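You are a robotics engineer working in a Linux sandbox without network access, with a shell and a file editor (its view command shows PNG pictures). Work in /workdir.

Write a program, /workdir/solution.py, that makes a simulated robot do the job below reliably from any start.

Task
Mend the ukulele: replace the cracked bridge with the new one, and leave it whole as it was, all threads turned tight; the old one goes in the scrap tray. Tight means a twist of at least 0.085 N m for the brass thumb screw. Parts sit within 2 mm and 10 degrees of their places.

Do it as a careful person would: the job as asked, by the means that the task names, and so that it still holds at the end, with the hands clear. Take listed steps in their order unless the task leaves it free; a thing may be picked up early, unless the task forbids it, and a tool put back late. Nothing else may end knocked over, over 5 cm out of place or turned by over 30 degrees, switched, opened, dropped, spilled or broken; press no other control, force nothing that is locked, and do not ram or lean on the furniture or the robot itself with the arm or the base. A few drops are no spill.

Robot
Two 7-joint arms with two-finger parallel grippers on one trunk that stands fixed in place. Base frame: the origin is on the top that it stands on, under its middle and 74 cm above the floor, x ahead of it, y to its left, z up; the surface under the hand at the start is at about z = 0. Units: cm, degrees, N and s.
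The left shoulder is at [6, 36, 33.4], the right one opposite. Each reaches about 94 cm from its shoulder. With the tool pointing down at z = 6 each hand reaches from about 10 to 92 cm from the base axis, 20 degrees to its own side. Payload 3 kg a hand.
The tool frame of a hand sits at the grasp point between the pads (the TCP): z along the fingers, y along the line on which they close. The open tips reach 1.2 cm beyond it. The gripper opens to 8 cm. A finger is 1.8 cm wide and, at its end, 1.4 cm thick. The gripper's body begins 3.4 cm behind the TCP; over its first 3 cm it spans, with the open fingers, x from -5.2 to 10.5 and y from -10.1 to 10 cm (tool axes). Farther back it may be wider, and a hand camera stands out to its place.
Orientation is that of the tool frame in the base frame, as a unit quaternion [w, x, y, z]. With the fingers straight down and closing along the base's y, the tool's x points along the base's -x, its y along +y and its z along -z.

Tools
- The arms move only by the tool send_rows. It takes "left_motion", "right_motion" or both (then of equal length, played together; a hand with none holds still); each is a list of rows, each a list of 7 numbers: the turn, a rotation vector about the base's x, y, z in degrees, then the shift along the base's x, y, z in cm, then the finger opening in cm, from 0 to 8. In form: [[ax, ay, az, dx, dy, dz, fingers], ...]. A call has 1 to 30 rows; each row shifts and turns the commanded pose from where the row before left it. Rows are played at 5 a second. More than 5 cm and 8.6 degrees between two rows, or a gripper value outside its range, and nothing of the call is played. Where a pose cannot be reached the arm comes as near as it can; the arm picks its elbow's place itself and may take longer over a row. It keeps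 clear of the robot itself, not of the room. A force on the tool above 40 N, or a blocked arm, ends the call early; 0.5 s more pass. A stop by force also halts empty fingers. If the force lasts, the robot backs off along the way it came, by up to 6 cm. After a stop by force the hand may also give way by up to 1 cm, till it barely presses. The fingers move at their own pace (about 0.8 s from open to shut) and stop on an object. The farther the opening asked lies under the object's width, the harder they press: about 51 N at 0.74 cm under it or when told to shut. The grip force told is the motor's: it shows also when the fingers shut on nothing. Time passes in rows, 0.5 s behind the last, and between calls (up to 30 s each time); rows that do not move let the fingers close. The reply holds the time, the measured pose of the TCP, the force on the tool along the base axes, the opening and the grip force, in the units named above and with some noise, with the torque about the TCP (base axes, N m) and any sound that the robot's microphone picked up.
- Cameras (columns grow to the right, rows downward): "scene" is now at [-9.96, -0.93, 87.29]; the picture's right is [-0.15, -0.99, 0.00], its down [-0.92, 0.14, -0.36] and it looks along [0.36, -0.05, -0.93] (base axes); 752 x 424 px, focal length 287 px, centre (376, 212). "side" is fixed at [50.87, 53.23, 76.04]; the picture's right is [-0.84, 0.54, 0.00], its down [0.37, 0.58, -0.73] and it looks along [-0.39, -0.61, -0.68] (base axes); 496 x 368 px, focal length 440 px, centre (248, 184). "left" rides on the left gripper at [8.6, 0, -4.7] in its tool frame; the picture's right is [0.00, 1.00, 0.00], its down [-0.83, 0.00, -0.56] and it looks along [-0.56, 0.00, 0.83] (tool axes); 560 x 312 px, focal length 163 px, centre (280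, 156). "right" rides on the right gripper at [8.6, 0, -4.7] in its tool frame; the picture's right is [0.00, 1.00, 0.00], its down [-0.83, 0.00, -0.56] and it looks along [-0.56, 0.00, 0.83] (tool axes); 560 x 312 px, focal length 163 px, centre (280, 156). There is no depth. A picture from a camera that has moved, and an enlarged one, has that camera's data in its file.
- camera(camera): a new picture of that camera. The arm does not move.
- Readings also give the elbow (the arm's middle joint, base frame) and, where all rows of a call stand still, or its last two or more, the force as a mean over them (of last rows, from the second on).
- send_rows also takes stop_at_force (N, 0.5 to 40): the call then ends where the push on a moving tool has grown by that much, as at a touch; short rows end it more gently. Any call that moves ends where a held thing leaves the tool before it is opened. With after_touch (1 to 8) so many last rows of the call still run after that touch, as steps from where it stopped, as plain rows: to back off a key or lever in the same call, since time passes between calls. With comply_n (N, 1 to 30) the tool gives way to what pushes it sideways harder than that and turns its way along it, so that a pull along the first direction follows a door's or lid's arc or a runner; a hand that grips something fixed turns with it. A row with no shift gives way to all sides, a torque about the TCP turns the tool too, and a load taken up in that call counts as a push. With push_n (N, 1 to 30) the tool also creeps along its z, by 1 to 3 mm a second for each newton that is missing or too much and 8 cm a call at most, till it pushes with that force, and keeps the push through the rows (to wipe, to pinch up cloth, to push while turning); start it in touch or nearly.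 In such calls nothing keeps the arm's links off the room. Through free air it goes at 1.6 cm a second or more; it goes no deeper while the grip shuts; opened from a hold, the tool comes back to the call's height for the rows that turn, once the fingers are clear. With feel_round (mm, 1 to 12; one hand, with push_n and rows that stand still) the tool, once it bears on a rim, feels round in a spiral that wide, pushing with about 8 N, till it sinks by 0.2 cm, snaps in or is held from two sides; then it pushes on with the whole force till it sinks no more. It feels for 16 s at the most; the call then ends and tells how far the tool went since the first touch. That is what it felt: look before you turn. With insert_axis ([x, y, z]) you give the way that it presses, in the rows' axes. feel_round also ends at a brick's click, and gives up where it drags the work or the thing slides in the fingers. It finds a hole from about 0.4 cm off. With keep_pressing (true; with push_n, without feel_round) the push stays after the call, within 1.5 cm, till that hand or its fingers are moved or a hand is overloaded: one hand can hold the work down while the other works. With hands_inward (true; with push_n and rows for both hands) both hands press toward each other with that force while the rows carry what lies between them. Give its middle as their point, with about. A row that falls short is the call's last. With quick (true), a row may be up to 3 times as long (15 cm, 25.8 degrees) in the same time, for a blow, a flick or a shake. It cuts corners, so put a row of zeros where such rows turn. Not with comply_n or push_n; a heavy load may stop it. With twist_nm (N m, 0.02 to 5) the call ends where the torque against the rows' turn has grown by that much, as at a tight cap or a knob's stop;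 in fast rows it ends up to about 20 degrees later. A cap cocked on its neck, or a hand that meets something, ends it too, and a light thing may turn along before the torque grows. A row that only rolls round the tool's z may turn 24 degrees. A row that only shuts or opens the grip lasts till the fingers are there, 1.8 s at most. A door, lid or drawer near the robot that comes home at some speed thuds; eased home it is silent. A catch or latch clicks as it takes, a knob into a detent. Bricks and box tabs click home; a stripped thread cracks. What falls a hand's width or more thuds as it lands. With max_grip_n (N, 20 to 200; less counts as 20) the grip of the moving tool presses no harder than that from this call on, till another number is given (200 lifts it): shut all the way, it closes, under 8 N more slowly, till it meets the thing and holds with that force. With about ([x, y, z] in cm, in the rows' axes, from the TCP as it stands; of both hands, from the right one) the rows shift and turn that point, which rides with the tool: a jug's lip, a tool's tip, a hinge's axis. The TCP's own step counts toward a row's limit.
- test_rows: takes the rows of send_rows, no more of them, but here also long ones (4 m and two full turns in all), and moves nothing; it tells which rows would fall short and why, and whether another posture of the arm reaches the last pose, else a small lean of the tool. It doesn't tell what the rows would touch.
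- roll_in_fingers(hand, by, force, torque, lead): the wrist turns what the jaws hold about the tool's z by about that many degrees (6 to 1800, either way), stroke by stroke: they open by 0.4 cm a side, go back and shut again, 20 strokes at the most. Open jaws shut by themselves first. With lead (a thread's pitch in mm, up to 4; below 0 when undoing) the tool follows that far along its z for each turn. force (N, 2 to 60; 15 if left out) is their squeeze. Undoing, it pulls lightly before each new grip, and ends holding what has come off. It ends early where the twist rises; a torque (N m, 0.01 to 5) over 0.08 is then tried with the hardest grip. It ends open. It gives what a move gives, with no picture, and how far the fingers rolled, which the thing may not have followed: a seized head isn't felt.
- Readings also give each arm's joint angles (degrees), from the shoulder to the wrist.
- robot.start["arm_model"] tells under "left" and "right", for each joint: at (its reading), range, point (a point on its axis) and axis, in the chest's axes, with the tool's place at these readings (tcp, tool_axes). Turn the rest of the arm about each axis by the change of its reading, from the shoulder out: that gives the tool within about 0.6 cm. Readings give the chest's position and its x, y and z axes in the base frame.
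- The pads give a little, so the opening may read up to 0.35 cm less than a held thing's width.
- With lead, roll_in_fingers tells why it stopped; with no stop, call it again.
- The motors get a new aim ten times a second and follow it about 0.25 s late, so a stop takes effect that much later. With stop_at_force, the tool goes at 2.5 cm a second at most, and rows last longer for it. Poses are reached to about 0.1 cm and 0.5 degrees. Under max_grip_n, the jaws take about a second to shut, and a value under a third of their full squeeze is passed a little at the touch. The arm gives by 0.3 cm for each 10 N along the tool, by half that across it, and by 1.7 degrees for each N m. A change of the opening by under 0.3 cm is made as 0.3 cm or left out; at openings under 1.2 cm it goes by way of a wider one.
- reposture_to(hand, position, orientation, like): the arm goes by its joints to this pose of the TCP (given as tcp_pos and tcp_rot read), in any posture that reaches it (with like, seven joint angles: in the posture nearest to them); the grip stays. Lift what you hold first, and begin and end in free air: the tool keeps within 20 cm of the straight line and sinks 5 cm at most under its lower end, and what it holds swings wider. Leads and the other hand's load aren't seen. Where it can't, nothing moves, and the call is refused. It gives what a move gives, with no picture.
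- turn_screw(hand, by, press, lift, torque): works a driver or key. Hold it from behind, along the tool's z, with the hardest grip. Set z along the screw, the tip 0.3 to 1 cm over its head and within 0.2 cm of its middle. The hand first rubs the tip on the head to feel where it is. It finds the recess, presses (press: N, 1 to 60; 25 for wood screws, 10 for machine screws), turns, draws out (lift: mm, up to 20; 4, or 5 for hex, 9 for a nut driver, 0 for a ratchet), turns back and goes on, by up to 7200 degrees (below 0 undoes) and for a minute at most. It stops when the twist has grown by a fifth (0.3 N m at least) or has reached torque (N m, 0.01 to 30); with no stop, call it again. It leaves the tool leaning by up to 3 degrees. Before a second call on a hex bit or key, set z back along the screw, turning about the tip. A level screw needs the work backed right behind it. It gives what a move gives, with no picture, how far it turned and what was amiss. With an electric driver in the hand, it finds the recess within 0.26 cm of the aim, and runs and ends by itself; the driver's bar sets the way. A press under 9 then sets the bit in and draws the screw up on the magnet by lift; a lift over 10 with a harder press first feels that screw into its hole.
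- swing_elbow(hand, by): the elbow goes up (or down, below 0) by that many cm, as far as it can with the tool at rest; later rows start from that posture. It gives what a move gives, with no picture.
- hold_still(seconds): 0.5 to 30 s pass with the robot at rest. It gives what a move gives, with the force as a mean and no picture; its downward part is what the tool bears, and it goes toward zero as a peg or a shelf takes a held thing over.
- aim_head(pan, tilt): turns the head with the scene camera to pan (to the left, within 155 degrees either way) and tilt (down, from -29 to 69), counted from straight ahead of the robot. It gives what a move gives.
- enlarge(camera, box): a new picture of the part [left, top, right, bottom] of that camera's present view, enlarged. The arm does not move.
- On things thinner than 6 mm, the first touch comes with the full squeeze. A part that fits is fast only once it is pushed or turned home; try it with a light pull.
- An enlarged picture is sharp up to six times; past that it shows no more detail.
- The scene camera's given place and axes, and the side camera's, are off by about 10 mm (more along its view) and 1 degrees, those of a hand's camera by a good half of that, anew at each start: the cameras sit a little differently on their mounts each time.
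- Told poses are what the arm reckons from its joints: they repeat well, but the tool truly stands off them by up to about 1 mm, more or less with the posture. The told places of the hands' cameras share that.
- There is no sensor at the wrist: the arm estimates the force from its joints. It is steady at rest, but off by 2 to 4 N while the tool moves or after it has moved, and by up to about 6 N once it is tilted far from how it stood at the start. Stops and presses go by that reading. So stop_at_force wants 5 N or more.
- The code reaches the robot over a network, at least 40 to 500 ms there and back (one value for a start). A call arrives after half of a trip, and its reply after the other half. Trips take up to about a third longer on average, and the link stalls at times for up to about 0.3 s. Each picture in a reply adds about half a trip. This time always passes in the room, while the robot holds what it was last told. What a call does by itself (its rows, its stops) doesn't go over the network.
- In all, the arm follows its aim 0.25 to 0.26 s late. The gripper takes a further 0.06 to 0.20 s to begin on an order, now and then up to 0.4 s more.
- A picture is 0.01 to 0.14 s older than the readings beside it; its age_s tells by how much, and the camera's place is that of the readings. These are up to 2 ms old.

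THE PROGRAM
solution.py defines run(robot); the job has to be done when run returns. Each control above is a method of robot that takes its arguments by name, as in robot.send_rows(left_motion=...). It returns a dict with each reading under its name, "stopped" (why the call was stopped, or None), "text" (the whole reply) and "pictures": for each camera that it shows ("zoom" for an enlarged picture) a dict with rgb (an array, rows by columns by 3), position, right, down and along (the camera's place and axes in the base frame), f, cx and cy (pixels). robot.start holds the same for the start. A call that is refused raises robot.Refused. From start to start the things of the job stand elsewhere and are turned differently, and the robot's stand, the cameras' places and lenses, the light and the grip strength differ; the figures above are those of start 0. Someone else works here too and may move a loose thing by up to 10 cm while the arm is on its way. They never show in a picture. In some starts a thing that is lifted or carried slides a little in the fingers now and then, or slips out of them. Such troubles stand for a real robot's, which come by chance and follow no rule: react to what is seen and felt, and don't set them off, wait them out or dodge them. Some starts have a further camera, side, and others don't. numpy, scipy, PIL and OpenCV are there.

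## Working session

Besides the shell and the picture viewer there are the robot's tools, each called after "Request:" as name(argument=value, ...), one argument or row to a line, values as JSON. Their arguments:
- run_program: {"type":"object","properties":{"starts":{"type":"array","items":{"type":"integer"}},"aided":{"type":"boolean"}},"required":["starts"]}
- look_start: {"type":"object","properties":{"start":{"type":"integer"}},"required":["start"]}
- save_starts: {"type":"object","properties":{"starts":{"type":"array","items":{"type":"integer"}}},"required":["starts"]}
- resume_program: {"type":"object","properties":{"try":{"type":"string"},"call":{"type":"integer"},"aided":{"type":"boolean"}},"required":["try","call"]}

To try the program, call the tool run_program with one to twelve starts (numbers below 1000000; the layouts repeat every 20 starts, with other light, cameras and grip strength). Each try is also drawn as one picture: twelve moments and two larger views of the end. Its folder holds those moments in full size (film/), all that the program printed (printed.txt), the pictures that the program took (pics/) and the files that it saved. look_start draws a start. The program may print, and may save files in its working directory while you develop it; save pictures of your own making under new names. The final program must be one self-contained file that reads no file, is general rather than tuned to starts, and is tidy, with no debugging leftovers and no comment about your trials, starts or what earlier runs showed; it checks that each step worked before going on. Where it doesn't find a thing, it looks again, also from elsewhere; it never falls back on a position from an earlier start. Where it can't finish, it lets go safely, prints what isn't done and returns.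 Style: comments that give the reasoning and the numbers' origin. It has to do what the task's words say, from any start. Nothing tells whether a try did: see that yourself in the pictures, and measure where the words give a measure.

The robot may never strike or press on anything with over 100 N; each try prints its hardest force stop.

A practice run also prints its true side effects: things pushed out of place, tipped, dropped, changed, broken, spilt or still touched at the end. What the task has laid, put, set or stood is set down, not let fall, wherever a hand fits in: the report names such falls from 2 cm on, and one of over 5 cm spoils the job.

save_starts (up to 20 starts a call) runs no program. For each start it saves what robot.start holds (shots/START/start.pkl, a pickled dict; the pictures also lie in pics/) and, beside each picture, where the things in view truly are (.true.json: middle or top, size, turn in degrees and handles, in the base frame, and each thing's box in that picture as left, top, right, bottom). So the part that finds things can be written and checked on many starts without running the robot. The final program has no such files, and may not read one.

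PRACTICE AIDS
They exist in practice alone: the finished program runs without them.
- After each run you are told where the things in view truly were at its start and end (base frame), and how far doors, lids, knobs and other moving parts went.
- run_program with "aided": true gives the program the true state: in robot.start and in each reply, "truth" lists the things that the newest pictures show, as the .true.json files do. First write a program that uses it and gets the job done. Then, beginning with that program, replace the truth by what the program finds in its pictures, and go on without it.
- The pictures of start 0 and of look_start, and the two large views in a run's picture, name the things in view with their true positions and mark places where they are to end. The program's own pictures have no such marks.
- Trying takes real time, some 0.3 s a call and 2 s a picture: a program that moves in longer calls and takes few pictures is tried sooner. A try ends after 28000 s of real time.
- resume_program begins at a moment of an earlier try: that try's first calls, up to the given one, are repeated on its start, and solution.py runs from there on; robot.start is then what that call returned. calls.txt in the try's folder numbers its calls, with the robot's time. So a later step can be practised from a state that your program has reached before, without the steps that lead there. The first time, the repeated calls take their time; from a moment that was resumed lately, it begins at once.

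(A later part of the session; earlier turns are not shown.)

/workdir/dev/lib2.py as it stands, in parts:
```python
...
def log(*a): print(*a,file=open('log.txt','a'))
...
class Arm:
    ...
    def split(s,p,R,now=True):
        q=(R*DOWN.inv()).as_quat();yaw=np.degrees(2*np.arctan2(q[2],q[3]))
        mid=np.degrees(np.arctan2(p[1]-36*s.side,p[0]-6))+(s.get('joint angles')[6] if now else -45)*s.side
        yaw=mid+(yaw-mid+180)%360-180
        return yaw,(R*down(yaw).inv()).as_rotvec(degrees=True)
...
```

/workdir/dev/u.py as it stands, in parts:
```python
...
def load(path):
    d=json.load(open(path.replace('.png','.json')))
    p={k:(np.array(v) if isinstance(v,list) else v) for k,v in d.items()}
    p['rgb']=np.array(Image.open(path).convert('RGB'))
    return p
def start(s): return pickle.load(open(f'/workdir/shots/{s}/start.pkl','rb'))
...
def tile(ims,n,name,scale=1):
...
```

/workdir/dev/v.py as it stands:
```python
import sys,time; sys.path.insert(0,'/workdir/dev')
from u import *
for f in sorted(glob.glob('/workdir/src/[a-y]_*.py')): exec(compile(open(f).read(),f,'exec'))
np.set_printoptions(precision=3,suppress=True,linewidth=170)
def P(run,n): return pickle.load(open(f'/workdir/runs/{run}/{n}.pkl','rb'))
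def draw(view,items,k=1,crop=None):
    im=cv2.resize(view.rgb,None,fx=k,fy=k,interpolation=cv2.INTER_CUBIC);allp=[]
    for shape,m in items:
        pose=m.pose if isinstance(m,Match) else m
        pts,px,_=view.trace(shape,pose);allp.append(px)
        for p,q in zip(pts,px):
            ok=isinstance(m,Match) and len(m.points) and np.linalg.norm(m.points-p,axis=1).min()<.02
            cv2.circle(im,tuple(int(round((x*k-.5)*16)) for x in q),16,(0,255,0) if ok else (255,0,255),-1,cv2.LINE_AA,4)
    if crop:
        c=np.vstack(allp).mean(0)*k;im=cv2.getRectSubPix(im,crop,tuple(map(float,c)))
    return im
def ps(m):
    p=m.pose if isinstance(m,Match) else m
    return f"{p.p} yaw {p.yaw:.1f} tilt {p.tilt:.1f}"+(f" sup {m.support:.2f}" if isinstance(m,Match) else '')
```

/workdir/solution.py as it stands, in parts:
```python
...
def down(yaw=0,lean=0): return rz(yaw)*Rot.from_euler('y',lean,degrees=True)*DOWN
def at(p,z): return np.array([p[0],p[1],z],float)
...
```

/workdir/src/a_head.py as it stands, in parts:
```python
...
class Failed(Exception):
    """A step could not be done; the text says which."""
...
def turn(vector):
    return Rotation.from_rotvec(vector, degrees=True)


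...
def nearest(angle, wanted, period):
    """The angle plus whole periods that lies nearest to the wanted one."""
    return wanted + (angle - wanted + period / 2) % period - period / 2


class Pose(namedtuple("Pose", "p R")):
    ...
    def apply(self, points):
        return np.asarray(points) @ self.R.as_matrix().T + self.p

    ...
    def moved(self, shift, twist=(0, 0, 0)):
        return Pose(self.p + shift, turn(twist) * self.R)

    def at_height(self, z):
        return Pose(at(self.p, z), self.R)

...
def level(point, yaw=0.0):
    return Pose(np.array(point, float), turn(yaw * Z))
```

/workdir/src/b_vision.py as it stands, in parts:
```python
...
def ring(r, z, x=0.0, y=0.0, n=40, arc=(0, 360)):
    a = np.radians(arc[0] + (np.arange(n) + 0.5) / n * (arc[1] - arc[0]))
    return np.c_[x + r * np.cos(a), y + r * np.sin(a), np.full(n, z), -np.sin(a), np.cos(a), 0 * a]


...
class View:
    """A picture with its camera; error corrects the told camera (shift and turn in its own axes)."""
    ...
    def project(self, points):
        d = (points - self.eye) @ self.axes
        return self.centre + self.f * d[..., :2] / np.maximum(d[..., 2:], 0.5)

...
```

View /workdir/pics/t.png

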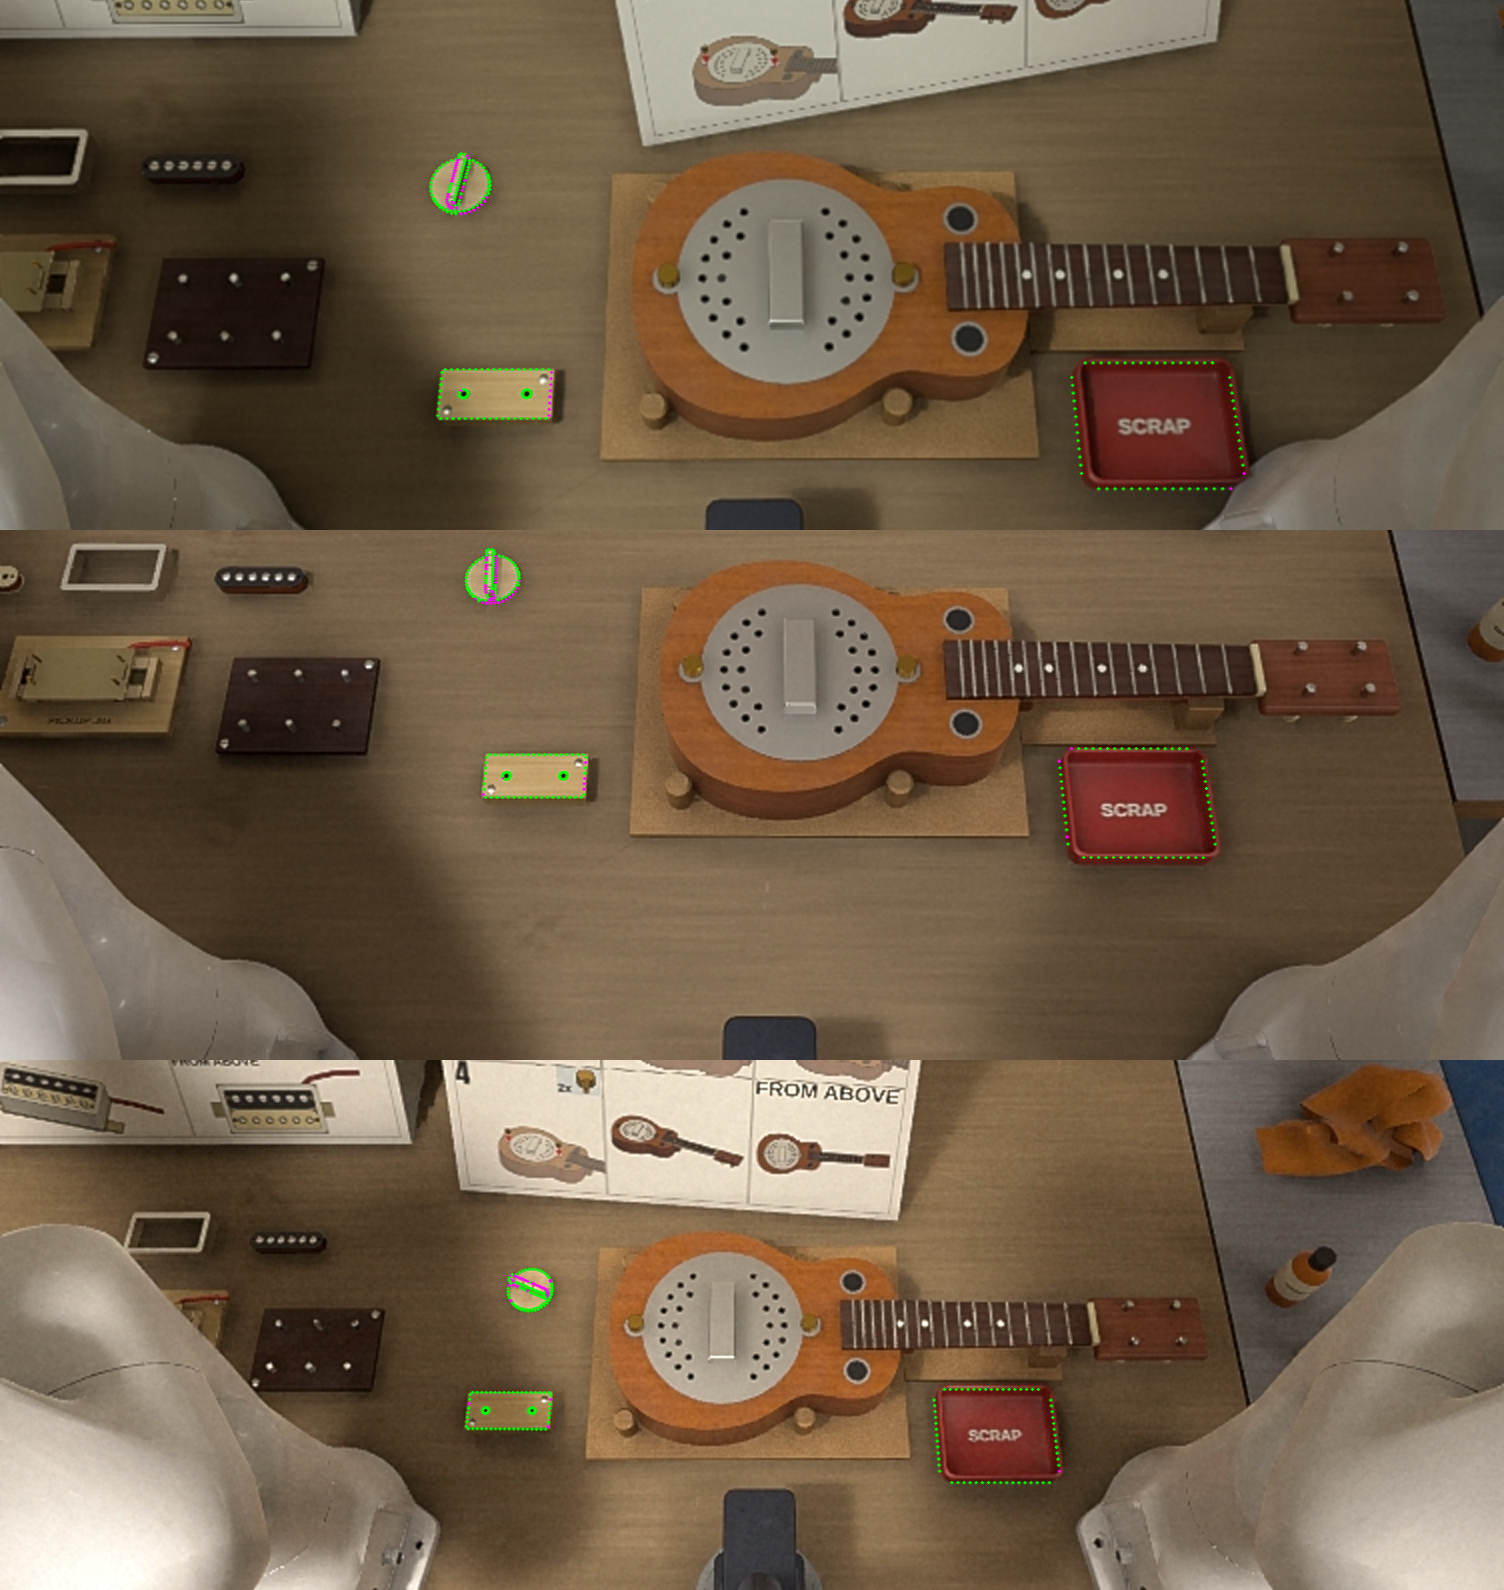

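```bash
cd /workdir; grep -h "fall short" runs/010_start3/log.txt | head -3 | cut -c1-700; grep -h "hub" runs/010_start7/log.txt; grep -h "too hard\|rose to" runs/01[12]*/log.txt | head -3 | cut -c1-500; python3 -c "
import pickle
s=pickle.load(open('shots/0/start.pkl','rb'));print(s.keys());print({k:v for k,v in s['pictures']['right'].items() if k!='rgb'})"
```

```text
60 right hand would fall short: row 7, 8 (row 7: the arm would meet the robot's body; short by 1.1 cm and 19.0 degrees; no clear posture reaches the last pose from here)
75 right hand would fall short: row 6, 7 (row 6: the arm would meet the robot's body; short by 0.5 cm and 7.0 degrees; no clear posture reaches the last pose from here; it does with the tool turned by [26.0, 15.0, 0.0] degrees about the base axes)
60 right hand would fall short: row 6 (row 6: the arm would meet the robot's body; short by 7.4 cm and 0.0 degrees; no clear posture reaches the last pose from here; it does with the tool turned by [-4.0, 15.0, 0.0] degrees about the base axes)
hub 15.4 [31.9  -2.7  44.25] 52.2 [ 0.1 -0.1] F [0.6, -1.9, 2.0] Tz 0.05 w 3.01 0.0 [ 51 -25   1 128   0  77   0] 
!!roll_in_fingers 50.3 [31.9   5.34  7.87] 1.0 [ 0.  -0.1] F [1.1, 0.5, 0.6] Tz 0.07 w 2.21 0.0 [ 66  18  -8 139   6  23  53] ['fingers rolled: 160.0', 'strokes: 4', 'stopped: it turns too hard, or the strokes slip, at about 0.24 N m']
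tight None 50.3 [31.9   5.34  7.87] 1.0 [ 0.  -0.1] F [1.1, 0.5, 0.6] Tz 0.07 w 2.21 0.0 [ 66  18  -8 139   6  23  53] ['fingers rolled: 160.0', 'strokes: 4', 'stopped: it turns too hard, or the strokes slip, at about 0.24 N m']
!!roll_in_fingers 62.0 [31.9   5.34  7.86] 0.3 [-0.1 -0.1] F [-0.2, -0.2, -0.5] Tz -0.06 w 2.17 0.1 [ 66  18  -8 139   6  23  53] ['fingers rolled: 0.0', 'strokes: 2', 'stopped: the twist at the wrist rose to the torque asked for']
dict_keys(['stopped', 'text', 'time', 'left_tcp_pos', 'left_tcp_rot', 'left_contact_force', 'left_ft_torque', 'left_grip_width', 'left_gripper_force', 'left_joint angles', 'left_elbow', 'right_tcp_pos', 'right_tcp_rot', 'right_contact_force', 'right_ft_torque', 'right_grip_width', 'right_gripper_force', 'right_joint angles', 'right_elbow', 'chest position', 'chest axes', 'head pan, tilt', 'pictures', 'arm_model'])
{'position': array([ 46.41, -39.16,  35.72]), 'right': array([-0.0018,  1.    , -0.0017]), 'down': array([0.8272, 0.0024, 0.562 ]), 'along': array([ 5.620e-01, -3.000e-04, -8.272e-01]), 'f': 162.6, 'cx': 280.0, 'cy': 156.0, 'age_s': 0.026}
```

```bash
cd /workdir/src && cat > c_arm.py <<'E'
# ------------------------------------------------------------------------------------------- arms

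# Joint angles, the same for either arm. PARKED is high and off to the side, with the shoulder
# edge-on to the head camera; READY has the hand 44 cm over the middle of the bench.
PARKED = (55, -25, -100, 85, -25, 88, 0)
READY = (52, -25, 0, 128, 0, 77, 0)
TOUCH = 6               # the force reading is off by up to 4 N on the move


class Dropped(Exception):
    """The part has left the fingers."""


class Arm:
    def __init__(self, robot, name, readings):
        self.robot, self.name, self.readings = robot, name, readings
        self.side = 1 if name == "left" else -1
        self.shoulder = np.array([6, 36 * self.side, 33.4])
        self.opening = min(8.0, self.width)
        self.load = None
        self.camera_error = np.zeros(6)
        self.first_pose = self.pose

    @property
    def pose(self):
        return Pose(np.array(self.readings[self.name + "_tcp_pos"], float),
                    Rotation.from_quat(np.roll(self.readings[self.name + "_tcp_rot"], -1)))

    @property
    def width(self):
        return self.readings[self.name + "_grip_width"]

    def call(self, tool, **arguments):
        reply = getattr(self.robot, tool)(**arguments)
        self.readings.update(reply)
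        if self.load and (self.width < 0.2 or "left the" in (reply["stopped"] or "")):
            self.load.pose, self.load = self.pose * self.load.held, None
            raise Dropped
        return reply["stopped"]

    def send(self, rows, **options):
        """Play rows; tells why they were stopped, if they were."""
        for first in range(0, len(rows), 30):
            some = np.array(rows[first:first + 30], float).tolist()
            self.opening = some[-1][6]
            stopped = self.call("send_rows", **{self.name + "_motion": some}, **options)
            if stopped:
                return stopped
        return None

    def middle_yaw(self, point):
        """The hand's yaw with the last joint in mid-range; it turns 164 degrees either way."""
        x, y, _ = point - self.shoulder
        return np.degrees(np.arctan2(y, x)) - 45 * self.side

    def angles(self, pose):
        """A tool pose as the yaw that the wrist would have, then its tilt as a rotation vector."""
        yaw = nearest(Pose(pose.p, pose.R * down(0).inv()).yaw, self.middle_yaw(pose.p), 360)
        return np.r_[yaw, (pose.R * down(yaw).inv()).as_rotvec(degrees=True)]

    def way(self, goals, step, twist=8):
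        """Poses from the present one through the goals; the wrist never turns past its stop."""
        poses = [self.pose]
        for goal in goals:
            start = poses[-1]
            a, b = self.angles(start), self.angles(goal)
            n = int(1 + max(np.linalg.norm(goal.p - start.p) / step,
                            (abs(b[0] - a[0]) + np.linalg.norm(b[1:] - a[1:])) / twist))
            for t in np.arange(1, n + 1) / n:
                yaw, *tilt = a + t * (b - a)
                poses.append(Pose(start.p + t * (goal.p - start.p), turn(tilt) * down(yaw)))
        return poses

    def rows(self, poses):
        return [[*(b.R * a.R.inv()).as_rotvec(degrees=True), *(b.p - a.p), self.opening]
                for a, b in zip(poses, poses[1:])]

    def shortfall(self, *goals):
        """Why the arm cannot go through these poses; empty if it can."""
        rows = np.array(self.rows(self.way(goals, 100, 45))).tolist()
        text = self.robot.test_rows(**{self.name + "_motion": rows})["text"]
        return "" if "every row is in reach" in text else text

    def move(self, *goals, step=4.0):
        """Move through free air and come to rest, so that a picture may follow.

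        The rows start from the measured pose, so each move also takes out the last one's error.
        """
        stopped = self.send(self.rows(self.way(goals, step)) + [[0] * 6 + [self.opening]])
        if stopped or np.linalg.norm(goals[-1].p - self.pose.p) > 1.5:
            raise Failed(f"the {self.name} arm did not get through ({stopped or 'out of reach'})")

    def feel(self, goal, step=0.15, force=TOUCH):
        """Move until a touch; tells how far above the goal the hand is then."""
        self.send(self.rows(self.way([goal], step)) + [[0] * 6 + [self.opening]], stop_at_force=force)
        return self.pose.p[2] - goal.p[2]

    def rise(self, z):
        if self.pose.p[2] < z - 0.3:
            self.move(self.pose.at_height(z), step=2.5)

    def shut(self, force):
        self.send([[0] * 7], max_grip_n=force)

    def open(self, opening):
        self.load = None
        self.send([[0] * 6 + [opening]])

    def pose_of(self, joints):
        model = self.robot.start["arm_model"][self.name]
        pose = Pose(np.array(model["tcp"], float), Rotation.from_matrix(np.transpose(model["tool_axes"])))
        for i in reversed(range(7)):
            point = np.array(model["point"][i])
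            swing = turn(np.array(model["axis"][i]) * (joints[i] - model["at"][i]))
            pose = Pose(point - swing.apply(point), swing) * pose
        return pose.moved(self.readings["chest position"])

    def take_posture(self, joints):
        goal = self.pose_of(joints)
        stopped = self.call("reposture_to", hand=self.name, position=goal.p.tolist(),
                            orientation=np.roll(goal.R.as_quat(), 1).tolist(), like=list(joints))
        if stopped:
            raise Failed(f"the {self.name} arm did not get through ({stopped})")

    def look(self, point, radius):
        """A hand camera picture of the ball round this point."""
        first = View(self.robot.start["pictures"][self.name], self.camera_error)
        box = zoom_box(first, (self.first_pose * self.pose.inv()).apply(point), radius)
        picture = self.robot.enlarge(camera=self.name, box=box)["pictures"]["zoom"]
        return View(picture, self.camera_error, self.pose, self.width)


def zoom_box(view, point, radius):
    """The part of a view that shows a ball, enlarged no more than the six times that stay sharp."""
    size = np.array(view.rgb.shape[1::-1])
    pixels = view.project(point + np.vstack([ring(radius, 0, n=12)[:, :3], min(radius, 2) * Z]))
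    low, high = np.clip(pixels.min(axis=0), 0, size), np.clip(pixels.max(axis=0), 0, size)
    half = size / 2 * max(1 / 6, *(high - low) / size)
    middle = np.clip((low + high) / 2, half, size - half)
    return [int(round(v)) for v in (*(middle - half), *(middle + half))]


# -------------------------------------------------------------------------------------- obstacles

class Prism(namedtuple("Prism", "pose hx hy rounding top")):
    """An upright obstacle: a rectangle grown by a rounding."""

    def distance(self, points):
        out = np.abs(self.pose.inv().apply(points)[:, :2]) - (self.hx, self.hy)
        aside = np.linalg.norm(np.maximum(out, 0), axis=1) + np.minimum(out.max(axis=1), 0) - self.rounding
        return np.maximum(aside, points[:, 2] - self.top)


class Tent(namedtuple("Tent", "pose")):
    """A leaflet, 42 long, 19.3 deep and 26.5 high; it is seen from afar, hence 1.2 cm to spare."""

    def distance(self, points):
        x, y, z = self.pose.inv().apply(points).T
        return np.maximum(np.abs(y) - 21, 0.94 * np.abs(x - 9.65) + 0.342 * (z - 26.5)) - 1.2


def ukulele_prisms(pose):
    """Lower bout, upper bout, fretboard, head and the cradle's pegs; the neck points along -y."""
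    return [Prism(pose * level((x, y, 0)), *size) for x, y, *size in (
        (0, 1, 0, 0, 8.8, DECK_Z), (0, -10.5, 1.8, 0, 4.5, DECK_Z), (0, -21, 2.3, 11, 0, 6.8),
        (0, -36, 3.6, 5, 0, 7.2), (7.9, 8.3, 0, 0, 1, 4.2), (-7.9, 8.3, 0, 0, 1, 4.2),
        (7.7, -6.4, 0, 0, 1, 4.2), (-7.7, -6.4, 0, 0, 1, 4.2))]


def tray_prisms(pose):
    return ([Prism(pose * level((x, 0, 0)), 0.2, 5, 0, TRAY_RIM_Z) for x in (3.8, -3.8)]
            + [Prism(pose * level((0, y, 0)), 4, 0.2, 0, TRAY_RIM_Z) for y in (4.8, -4.8)])


# The mast and the arms' feet. The robot keeps its hands clear of them, but not what they carry.
TRUNK = [Prism(level((0, 0, 0)), 1.5, 0, 5, 80)] + [Prism(level((3, y, 0)), 3, 0, 8.5, 40) for y in (36, -36)]


def grid(xs, ys, zs):
    return np.array(np.meshgrid(xs, ys, zs), float).reshape(3, -1).T


# The hand without its fingers, in the tool frame: body, the box on its back, camera, last link.
HAND = np.vstack([grid((-2, 0, 2), np.linspace(-10.2, 10.2, 17), -3.5),
                  grid((-3.1, 3.1), np.linspace(-10.2, 10.2, 9), (-7, -11.5, -15)),
                  grid(-5.5, (-1.7, 1.7), (-5, -8.9)),
                  grid(8.6, (-1.5, 1.5), -4.7), grid((4, 6, 10, 11.4), (-1.5, 1.5), (-5.4, -9))]
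                 + [ring(r, z, n=12)[:, :3] for r, z in ((4.5, -15), (6, -20), (6, -25), (6, -30))])


def hand_points(arm, pose, opening):
    fingers = [grid((-0.9, 0.9), np.outer((1, -1), opening / 2 + np.array([0, thick])).ravel(), z)
               for z, thick in ((1.2, 1.4), (-1, 1.5), (-2.6, 2.6))]
    inward = at(arm.shoulder - pose.p, 0) / gap(arm.shoulder, pose.p)
    wrist = pose.apply(HAND[-36:]) + 9 * inward
    return np.vstack([pose.apply(np.vstack([HAND] + fingers)), wrist])


def clearance(points, obstacles):
    return min(points[:, 2].min(), *(obstacle.distance(points).min() for obstacle in obstacles))


E
cd ../dev; cat > x_tray.py <<'E'
def run(robot):
    rd=dict(robot.start);L,R=Arm(robot,'left',rd),Arm(robot,'right',rd)
    c=at([t for t in robot.start['truth'] if t['name']=='cover plate'][0]['centre'],0)
    for a in (L,R): a.opening=1.6;a.rise(48)
    R.take_posture(PARKED);L.take_posture(PARKED);L.take_posture(READY)
    L.move(Pose(at(c,11.5),down(0)))
    tr=c+[-8,-23.5,0];obs=ukulele_prisms(level(c))+tray_prisms(level(tr))
    out=open('log.txt','w');C=[]
    for yaw in range(-270,31,15):
      for tl,n in ((0,1),(10,8),(20,8),(30,8)):
        for az in np.arange(n)*360/n:
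          Rr=turn(turn(az*Z).apply(Y)*tl)*down(yaw)
          for dx,dy in ((1,2),(0,0),(1,-2),(-1,2)):
            p=tr+[dx,dy,.4+2*np.sin(np.radians(tl))]-Rr.apply(Z)*1.9
            cl=clearance(hand_points(L,Pose(p,Rr),1.6),obs)
            if cl>.1: C.append((yaw,tl,az,dx,dy,cl,Pose(p,Rr)))
    print(len(C))
    for i in np.random.default_rng(int(abs(rd['left_tcp_pos'][0]+robot.start['right_tcp_pos'][0])*100)).permutation(len(C))[:450]:
        *a,P=C[i];t=L.shortfall(P.at_height(11.5),P);print(*np.round(a,1),t or 'OK',file=out,flush=True)
E
cat ../src/[a-c]_*.py x_tray.py > ../solution.py
```

```text
(no output)
```

Request:
run_program(
  starts=[0,5,3,9],
  aided=true,
)

```text
start 0: the program ran to its end; ended at 86 s after 456 calls; force stops 0; side effects: none; picture: runs/013_start0/film.png
truly, at the start (base frame, cm): new bridge middle [32.1, 17.3, 0.8], turned -45.0 degrees; cover plate middle [22.0, -2.0, 6.6], turned -90.0 degrees; brass thumb screw middle [22.0, 5.3, 6.2], turned -90.0 degrees; brass thumb screw middle [22.0, -9.3, 6.2], turned -90.0 degrees; scrap tray top [14.0, -25.5, 0.4], turned 90.0 degrees; resonator leaflet middle [50.5, -17.6, 13.3], turned -95.0 degrees; duster middle [43.9, -64.2, 2.5], its own corners [[45.2, -54.6, 0.1], [40.9, -63.3, 0.1], [43.8, -70.8, 0.1], [42.8, -60.4, 4.2]], 16% lying open; polish bottle middle [27.5, -53.5, 4.1], turned -90.0 degrees; pickup leaflet middle [52.9, 50.0, 13.3], turned -90.0 degrees; black screw coil middle [32.5, 39.0, 0.6], turned -90.0 degrees
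truly, at the end (base frame, cm): new bridge middle [32.1, 17.3, 0.8], turned -45.0 degrees; cover plate middle [22.0, -2.0, 6.6], turned -90.0 degrees; brass thumb screw middle [22.0, 5.3, 6.2], turned -90.0 degrees; brass thumb screw middle [22.0, -9.3, 6.2], turned -90.0 degrees; scrap tray top [14.0, -25.5, 0.4], turned 90.0 degrees; resonator ukulele middle [22.0, -17.7, 3.9], turned -90.0 degrees; scrap tray middle [14.0, -25.5, 1.1], turned -90.0 degrees; resonator leaflet middle [50.5, -17.6, 13.3], turned -95.0 degrees; black screw coil middle [32.5, 39.0, 0.6], turned -90.0 degrees
615

start 5: the program ran to its end; ended at 69 s after 456 calls; force stops 0; side effects: none; picture: runs/013_start5/film.png
truly, at the start (base frame, cm): new bridge middle [35.9, 13.6, 0.8], turned -12.0 degrees; cover plate middle [22.0, -2.0, 6.6], turned -90.0 degrees; brass thumb screw middle [22.0, 5.3, 6.2], turned -90.0 degrees; brass thumb screw middle [22.0, -9.3, 6.2], turned -90.0 degrees; cracked bridge middle [22.0, -2.0, 5.8], turned -90.0 degrees; scrap tray top [14.0, -25.5, 0.4], turned 90.0 degrees; resonator leaflet middle [45.0, -17.3, 13.3], turned -87.0 degrees; resonator ukulele middle [22.0, -17.7, 3.9], turned -90.0 degrees
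truly, at the end (base frame, cm): new bridge middle [35.9, 13.6, 0.8], turned -12.0 degrees; cover plate middle [22.0, -2.0, 6.6], turned -90.0 degrees; brass thumb screw middle [22.0, 5.3, 6.2], turned -90.0 degrees; brass thumb screw middle [22.0, -9.3, 6.2], turned -90.0 degrees; cracked bridge middle [22.0, -2.0, 5.8], turned -90.0 degrees; scrap tray top [14.0, -25.5, 0.4], turned 90.0 degrees; resonator ukulele middle [22.0, -17.7, 3.9], turned -90.0 degrees; scrap tray middle [14.0, -25.5, 1.1], turned -90.0 degrees; resonator leaflet middle [45.0, -17.3, 13.3], turned -87.0 degrees; black screw coil middle [32.5, 39.0, 0.6], turned -90.0 degrees
615

start 3: the program ran to its end; ended at 107 s after 456 calls; force stops 0; side effects: none; picture: runs/013_start3/film.png
truly, at the start (base frame, cm): new bridge middle [27.7, 20.9, 0.8], turned 159.0 degrees; cover plate middle [22.0, 3.0, 6.6], turned -90.0 degrees; brass thumb screw middle [22.0, 10.3, 6.2], turned -90.0 degrees; brass thumb screw middle [22.0, -4.3, 6.2], turned -90.0 degrees; cracked bridge middle [22.0, 3.0, 5.8], turned -90.0 degrees; scrap tray top [14.0, -20.5, 0.4], turned 90.0 degrees; resonator leaflet middle [46.0, 6.8, 13.3], turned -95.0 degrees; pickup leaflet middle [52.9, 55.0, 13.3], turned -90.0 degrees; black screw coil middle [32.5, 44.0, 0.6], turned -90.0 degrees
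truly, at the end (base frame, cm): new bridge middle [27.7, 20.9, 0.8], turned 159.0 degrees; cover plate middle [22.0, 3.0, 6.6], turned -90.0 degrees; brass thumb screw middle [22.0, 10.3, 6.2], turned -90.0 degrees; brass thumb screw middle [22.0, -4.3, 6.2], turned -90.0 degrees; cracked bridge middle [22.0, 3.0, 5.8], turned -90.0 degrees; scrap tray top [14.0, -20.5, 0.4], turned 90.0 degrees; resonator ukulele middle [22.0, -12.7, 3.9], turned -90.0 degrees; resonator leaflet middle [46.0, 6.8, 13.3], turned -95.0 degrees; scrap tray middle [14.0, -20.5, 1.1], turned -90.0 degrees; black screw coil middle [32.5, 44.0, 0.6], turned -90.0 degrees
615

start 9: the program ran to its end; ended at 96 s after 456 calls; force stops 0; side effects: none; picture: runs/013_start9/film.png
truly, at the start (base frame, cm): new bridge middle [29.3, 23.1, 0.8], turned -155.0 degrees; cover plate middle [27.0, -2.0, 6.6], turned -90.0 degrees; brass thumb screw middle [27.0, 5.3, 6.2], turned -90.0 degrees; brass thumb screw middle [27.0, -9.3, 6.2], turned -90.0 degrees; scrap tray top [19.0, -25.5, 0.4], turned 90.0 degrees; resonator leaflet middle [54.8, 0.1, 13.3], turned -83.0 degrees
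truly, at the end (base frame, cm): new bridge middle [29.3, 23.1, 0.8], turned -155.0 degrees; cover plate middle [27.0, -2.0, 6.6], turned -90.0 degrees; brass thumb screw middle [27.0, 5.3, 6.2], turned -90.0 degrees; brass thumb screw middle [27.0, -9.3, 6.2], turned -90.0 degrees; scrap tray top [19.0, -25.5, 0.4], turned 90.0 degrees; resonator ukulele middle [27.0, -17.7, 3.9], turned -90.0 degrees; scrap tray middle [19.0, -25.5, 1.1], turned -90.0 degrees; resonator leaflet middle [54.8, 0.1, 13.3], turned -83.0 degrees; black screw coil middle [37.5, 39.0, 0.6], turned -90.0 degrees
615
```

```bash
cd /workdir/runs; for s in "013_start0/log.txt 013_start5/log.txt" 013_start3/log.txt 013_start9/log.txt; do echo "== $s"; cat $s | grep OK | sort -u | awk '{k=int($2)" az"int($3)" d"int($4)","int($5); a[k]=a[k]" "int($1)"("$6")"} END{for(k in a) print k":"a[k]}' | sort -n | cut -c1-170 | head -16; done; grep -v OK 013_start0/log.txt | awk '$2<=10 && $4==1 && $5==2' | sort -n | cut -c1-250 | sed 's/left hand would fall short//; s/the arm would//; s/no clear posture reaches the last pose from here/NONE/; s/degrees about the base axes//' | head -24
```

```text
== 013_start0/log.txt 013_start5/log.txt
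20 az135 d1,2: -105(0.2) -135(0.3) -90(0.4)
30 az135 d-1,2: -105(0.1) -75(0.2)
30 az135 d1,2: -135(0.2) -150(0.2) -75(0.3) -90(0.7)
30 az90 d-1,2: 15(0.2) 30(0.2)
== 013_start3/log.txt
0 az0 d-1,2: -165(0.2) 15(0.2)
0 az0 d1,2: -165(0.1)
10 az135 d-1,2: -105(0.2) -120(0.2) -135(0.3) -150(0.2) -165(0.2) 30(0.2)
10 az135 d0,0: -120(0.2) -150(0.6)
10 az135 d1,-2: -135(0.2) -150(0.3)
10 az135 d1,2: -135(0.3) -165(0.2) 30(0.2)
10 az180 d-1,2: -105(0.2) -135(0.3) -75(0.2) -90(0.3)
10 az180 d0,0: -105(0.4) -75(0.4) -90(0.4)
10 az180 d1,2: -105(0.2) -120(0.2) -135(0.3) -240(0.2) -255(0.2) -60(0.2) -90(0.4) 15(0.2) 30(0.2)
10 az225 d-1,2: -60(0.2) -75(0.2) 30(0.3)
10 az45 d-1,2: 0(0.1) 15(0.1)
10 az90 d-1,2: 0(0.3) 15(0.2) 30(0.2)
10 az90 d0,0: 30(0.2)
20 az135 d-1,2: -105(0.1) -135(0.3) -150(0.2) -165(0.1) -240(0.1) -255(0.2) -60(0.1) -75(0.2)
20 az135 d0,0: -105(0.3) -120(0.3) -135(0.6) -150(0.8) -75(0.2)
20 az135 d1,-2: -105(0.3) -120(0.3) -135(0.6) -150(0.5)
== 013_start9/log.txt
0 az0 d-1,2: 0(0.4)
0 az0 d1,-2: -180(0.2)
10 az135 d-1,2: -105(0.2) -120(0.2) -165(0.2)
10 az135 d0,0: -120(0.2) -150(0.6) -165(0.6)
10 az135 d1,-2: -135(0.2) -150(0.3) -165(0.2)
10 az135 d1,2: -150(0.2)
10 az180 d-1,2: -105(0.2) -135(0.3) -90(0.3)
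10 az180 d1,2: -105(0.2) -120(0.2) -135(0.3) -150(0.2) -165(0.2) -90(0.4)
10 az225 d1,2: 0(0.5)
10 az315 d-1,2: 0(0.4)
10 az45 d-1,2: 0(0.1)
10 az90 d0,0: -180(0.2)
10 az90 d1,2: 15(0.2)
20 az135 d-1,2: -120(0.2) -150(0.2) -165(0.1) -90(0.3) 15(0.1)
20 az135 d0,0: -120(0.3) -135(0.6) -150(0.8)
20 az135 d1,-2: -105(0.3) -120(0.3) -135(0.6)
-255.0 10.0 180.0 1.0 2.0 0.2 : row 5, 6, 7 (row 5:  meet the robot's body; short by 1.6 cm and 17.0 degrees; NONE; it does with the tool turned by [-26.0, 15.0, -4.0]
-240.0 10.0 180.0 1.0 2.0 0.2 : row 5, 6, 7 (row 5:  meet the robot's body; short by 1.1 cm and 12.0 degrees; NONE)
-225.0 10.0 180.0 1.0 2.0 0.3 : row 5, 6, 7 (row 5:  meet the robot's body; short by 0.6 cm and 6.0 degrees; NONE)
-225.0 10.0 225.0 1.0 2.0 0.4 : row 5, 6, 7 (row 5:  meet the robot's body; short by 0.9 cm and 8.0 degrees; NONE)
-210.0 10.0 180.0 1.0 2.0 0.2 : row 5, 6 (row 5:  meet the robot's body; short by 3.6 cm and 33.0 degrees; NONE)
-210.0 10.0 225.0 1.0 2.0 0.4 : row 5, 6 (row 5:  meet the robot's body; short by 3.9 cm and 35.0 degrees; NONE)
-195.0 10.0 180.0 1.0 2.0 0.2 : row 5, 6 (row 5:  meet the robot's body; short by 2.7 cm and 24.0 degrees; NONE)
-195.0 10.0 225.0 1.0 2.0 0.3 : row 5, 6 (row 5:  meet the robot's body; short by 3.0 cm and 26.0 degrees; NONE)
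-180.0 10.0 180.0 1.0 2.0 0.3 : row 5, 6 (row 5:  meet the robot's body; short by 1.7 cm and 13.0 degrees; NONE)
-180.0 10.0 225.0 1.0 2.0 0.5 : row 5, 6 (row 5:  meet the robot's body; short by 2.0 cm and 15.0 degrees; NONE)
-165.0 0.0 0.0 1.0 2.0 0.1 : row 5 (row 5:  meet the robot's body; short by 9.2 cm and 0.0 degrees; NONE; it does with the tool turned by [-13.0, 7.0, 0.0] degrees abo
-165.0 10.0 135.0 1.0 2.0 0.2 : row 5 (row 5:  meet the robot's body; short by 8.2 cm and 0.0 degrees; NONE; it does with the tool turned by [-13.0, 7.0, -3.0] degrees
-150.0 10.0 135.0 1.0 2.0 0.2 : row 5 (row 5:  meet the robot's body; short by 8.2 cm and 0.0 degrees; NONE; it does with the tool turned by [-13.0, -8.0, -1.0] degree
-135.0 10.0 135.0 1.0 2.0 0.3 : row 5 (row 5:  meet the robot's body; short by 8.0 cm and 0.0 degrees; NONE; it does with the tool turned by [-11.0, -11.0, 0.0] degree
-120.0 10.0 180.0 1.0 2.0 0.2 : row 3, 4 (row 3:  meet the robot's body; short by 0.7 cm and 4.0 degrees; NONE; it does with the tool turned by [-13.0, 7.0, -2.0] degr
-105.0 10.0 180.0 1.0 2.0 0.2 : row 4 (row 4:  meet the robot's body; short by 8.9 cm and 0.0 degrees; NONE; it does with the tool turned by [-14.0, 4.0, -3.0] degrees
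-75.0 10.0 180.0 1.0 2.0 0.2 : row 2, 3 (row 2:  meet the robot's body; short by 4.1 cm and 14.0 degrees; NONE; it does with the tool turned by [-29.0, -8.0, -5.0] deg
-60.0 10.0 180.0 1.0 2.0 0.2 : row 2, 3 (row 2:  meet the robot's body; short by 5.6 cm and 15.0 degrees; NONE)
-45.0 10.0 180.0 1.0 2.0 0.3 : row 2, 3 (row 2:  meet the robot's body; short by 5.8 cm and 12.0 degrees; NONE)
-30.0 10.0 225.0 1.0 2.0 0.4 : row 1, 2 (row 1:  meet the robot's body; short by 6.3 cm and 8.0 degrees; NONE)
-15.0 10.0 180.0 1.0 2.0 0.2 : row 1, 2 (row 1:  meet the robot's body; short by 5.3 cm and 5.0 degrees; NONE)
-15.0 10.0 270.0 1.0 2.0 0.2 : row 1, 2 (row 1:  meet the robot's body; short by 5.8 cm and 5.0 degrees; NONE)
0.0 10.0 180.0 1.0 2.0 0.3 : row 1, 2 (row 1:  meet the robot's body; short by 4.1 cm and 2.0 degrees; NONE)
0.0 10.0 225.0 1.0 2.0 0.5 : row 1, 2 (row 1:  meet the robot's body; short by 4.9 cm and 2.0 degrees; NONE)
```

```bash
cd /workdir/dev; cat > t4.py <<'E'
from v import *
D=[]
for s,c in ((0,(22,-2)),(5,(22,-2)),(3,(22,3)),(9,(27,-2))):
  for l in open(f'../runs/013_start{s}/log.txt'):
    w=l.split();yaw,tl,az,dx,dy,cl=map(float,w[:6]);Rr=turn(turn(az*Z).apply(Y)*tl)*down(yaw)
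    p=at(c,0)+[-8+dx,-23.5+dy,.4+2*np.sin(np.radians(tl))]-Rr.apply(Z)*1.9
    D.append((*Pose(p,Rr).apply(-25*Z)[:2],yaw,w[6]=='OK'))
D=np.array(D);im=np.full((700,900,3),255,np.uint8)
for x,y,yaw,ok in D:
    a=np.radians(yaw);cv2.circle(im,(int((0-y)*20+6*np.sin(a)),int((35-x)*20+6*np.cos(a))),2,(0,160,0) if ok else (255,0,0),-1)
for k in range(0,46,5): cv2.putText(im,str(-k),(k*20,12),0,.4,(0,0,0));cv2.putText(im,str(35-k),(0,k*20),0,.4,(0,0,0))
tile([im],1,'t')
E
python3 t4.py
```

```text
(no output)
```

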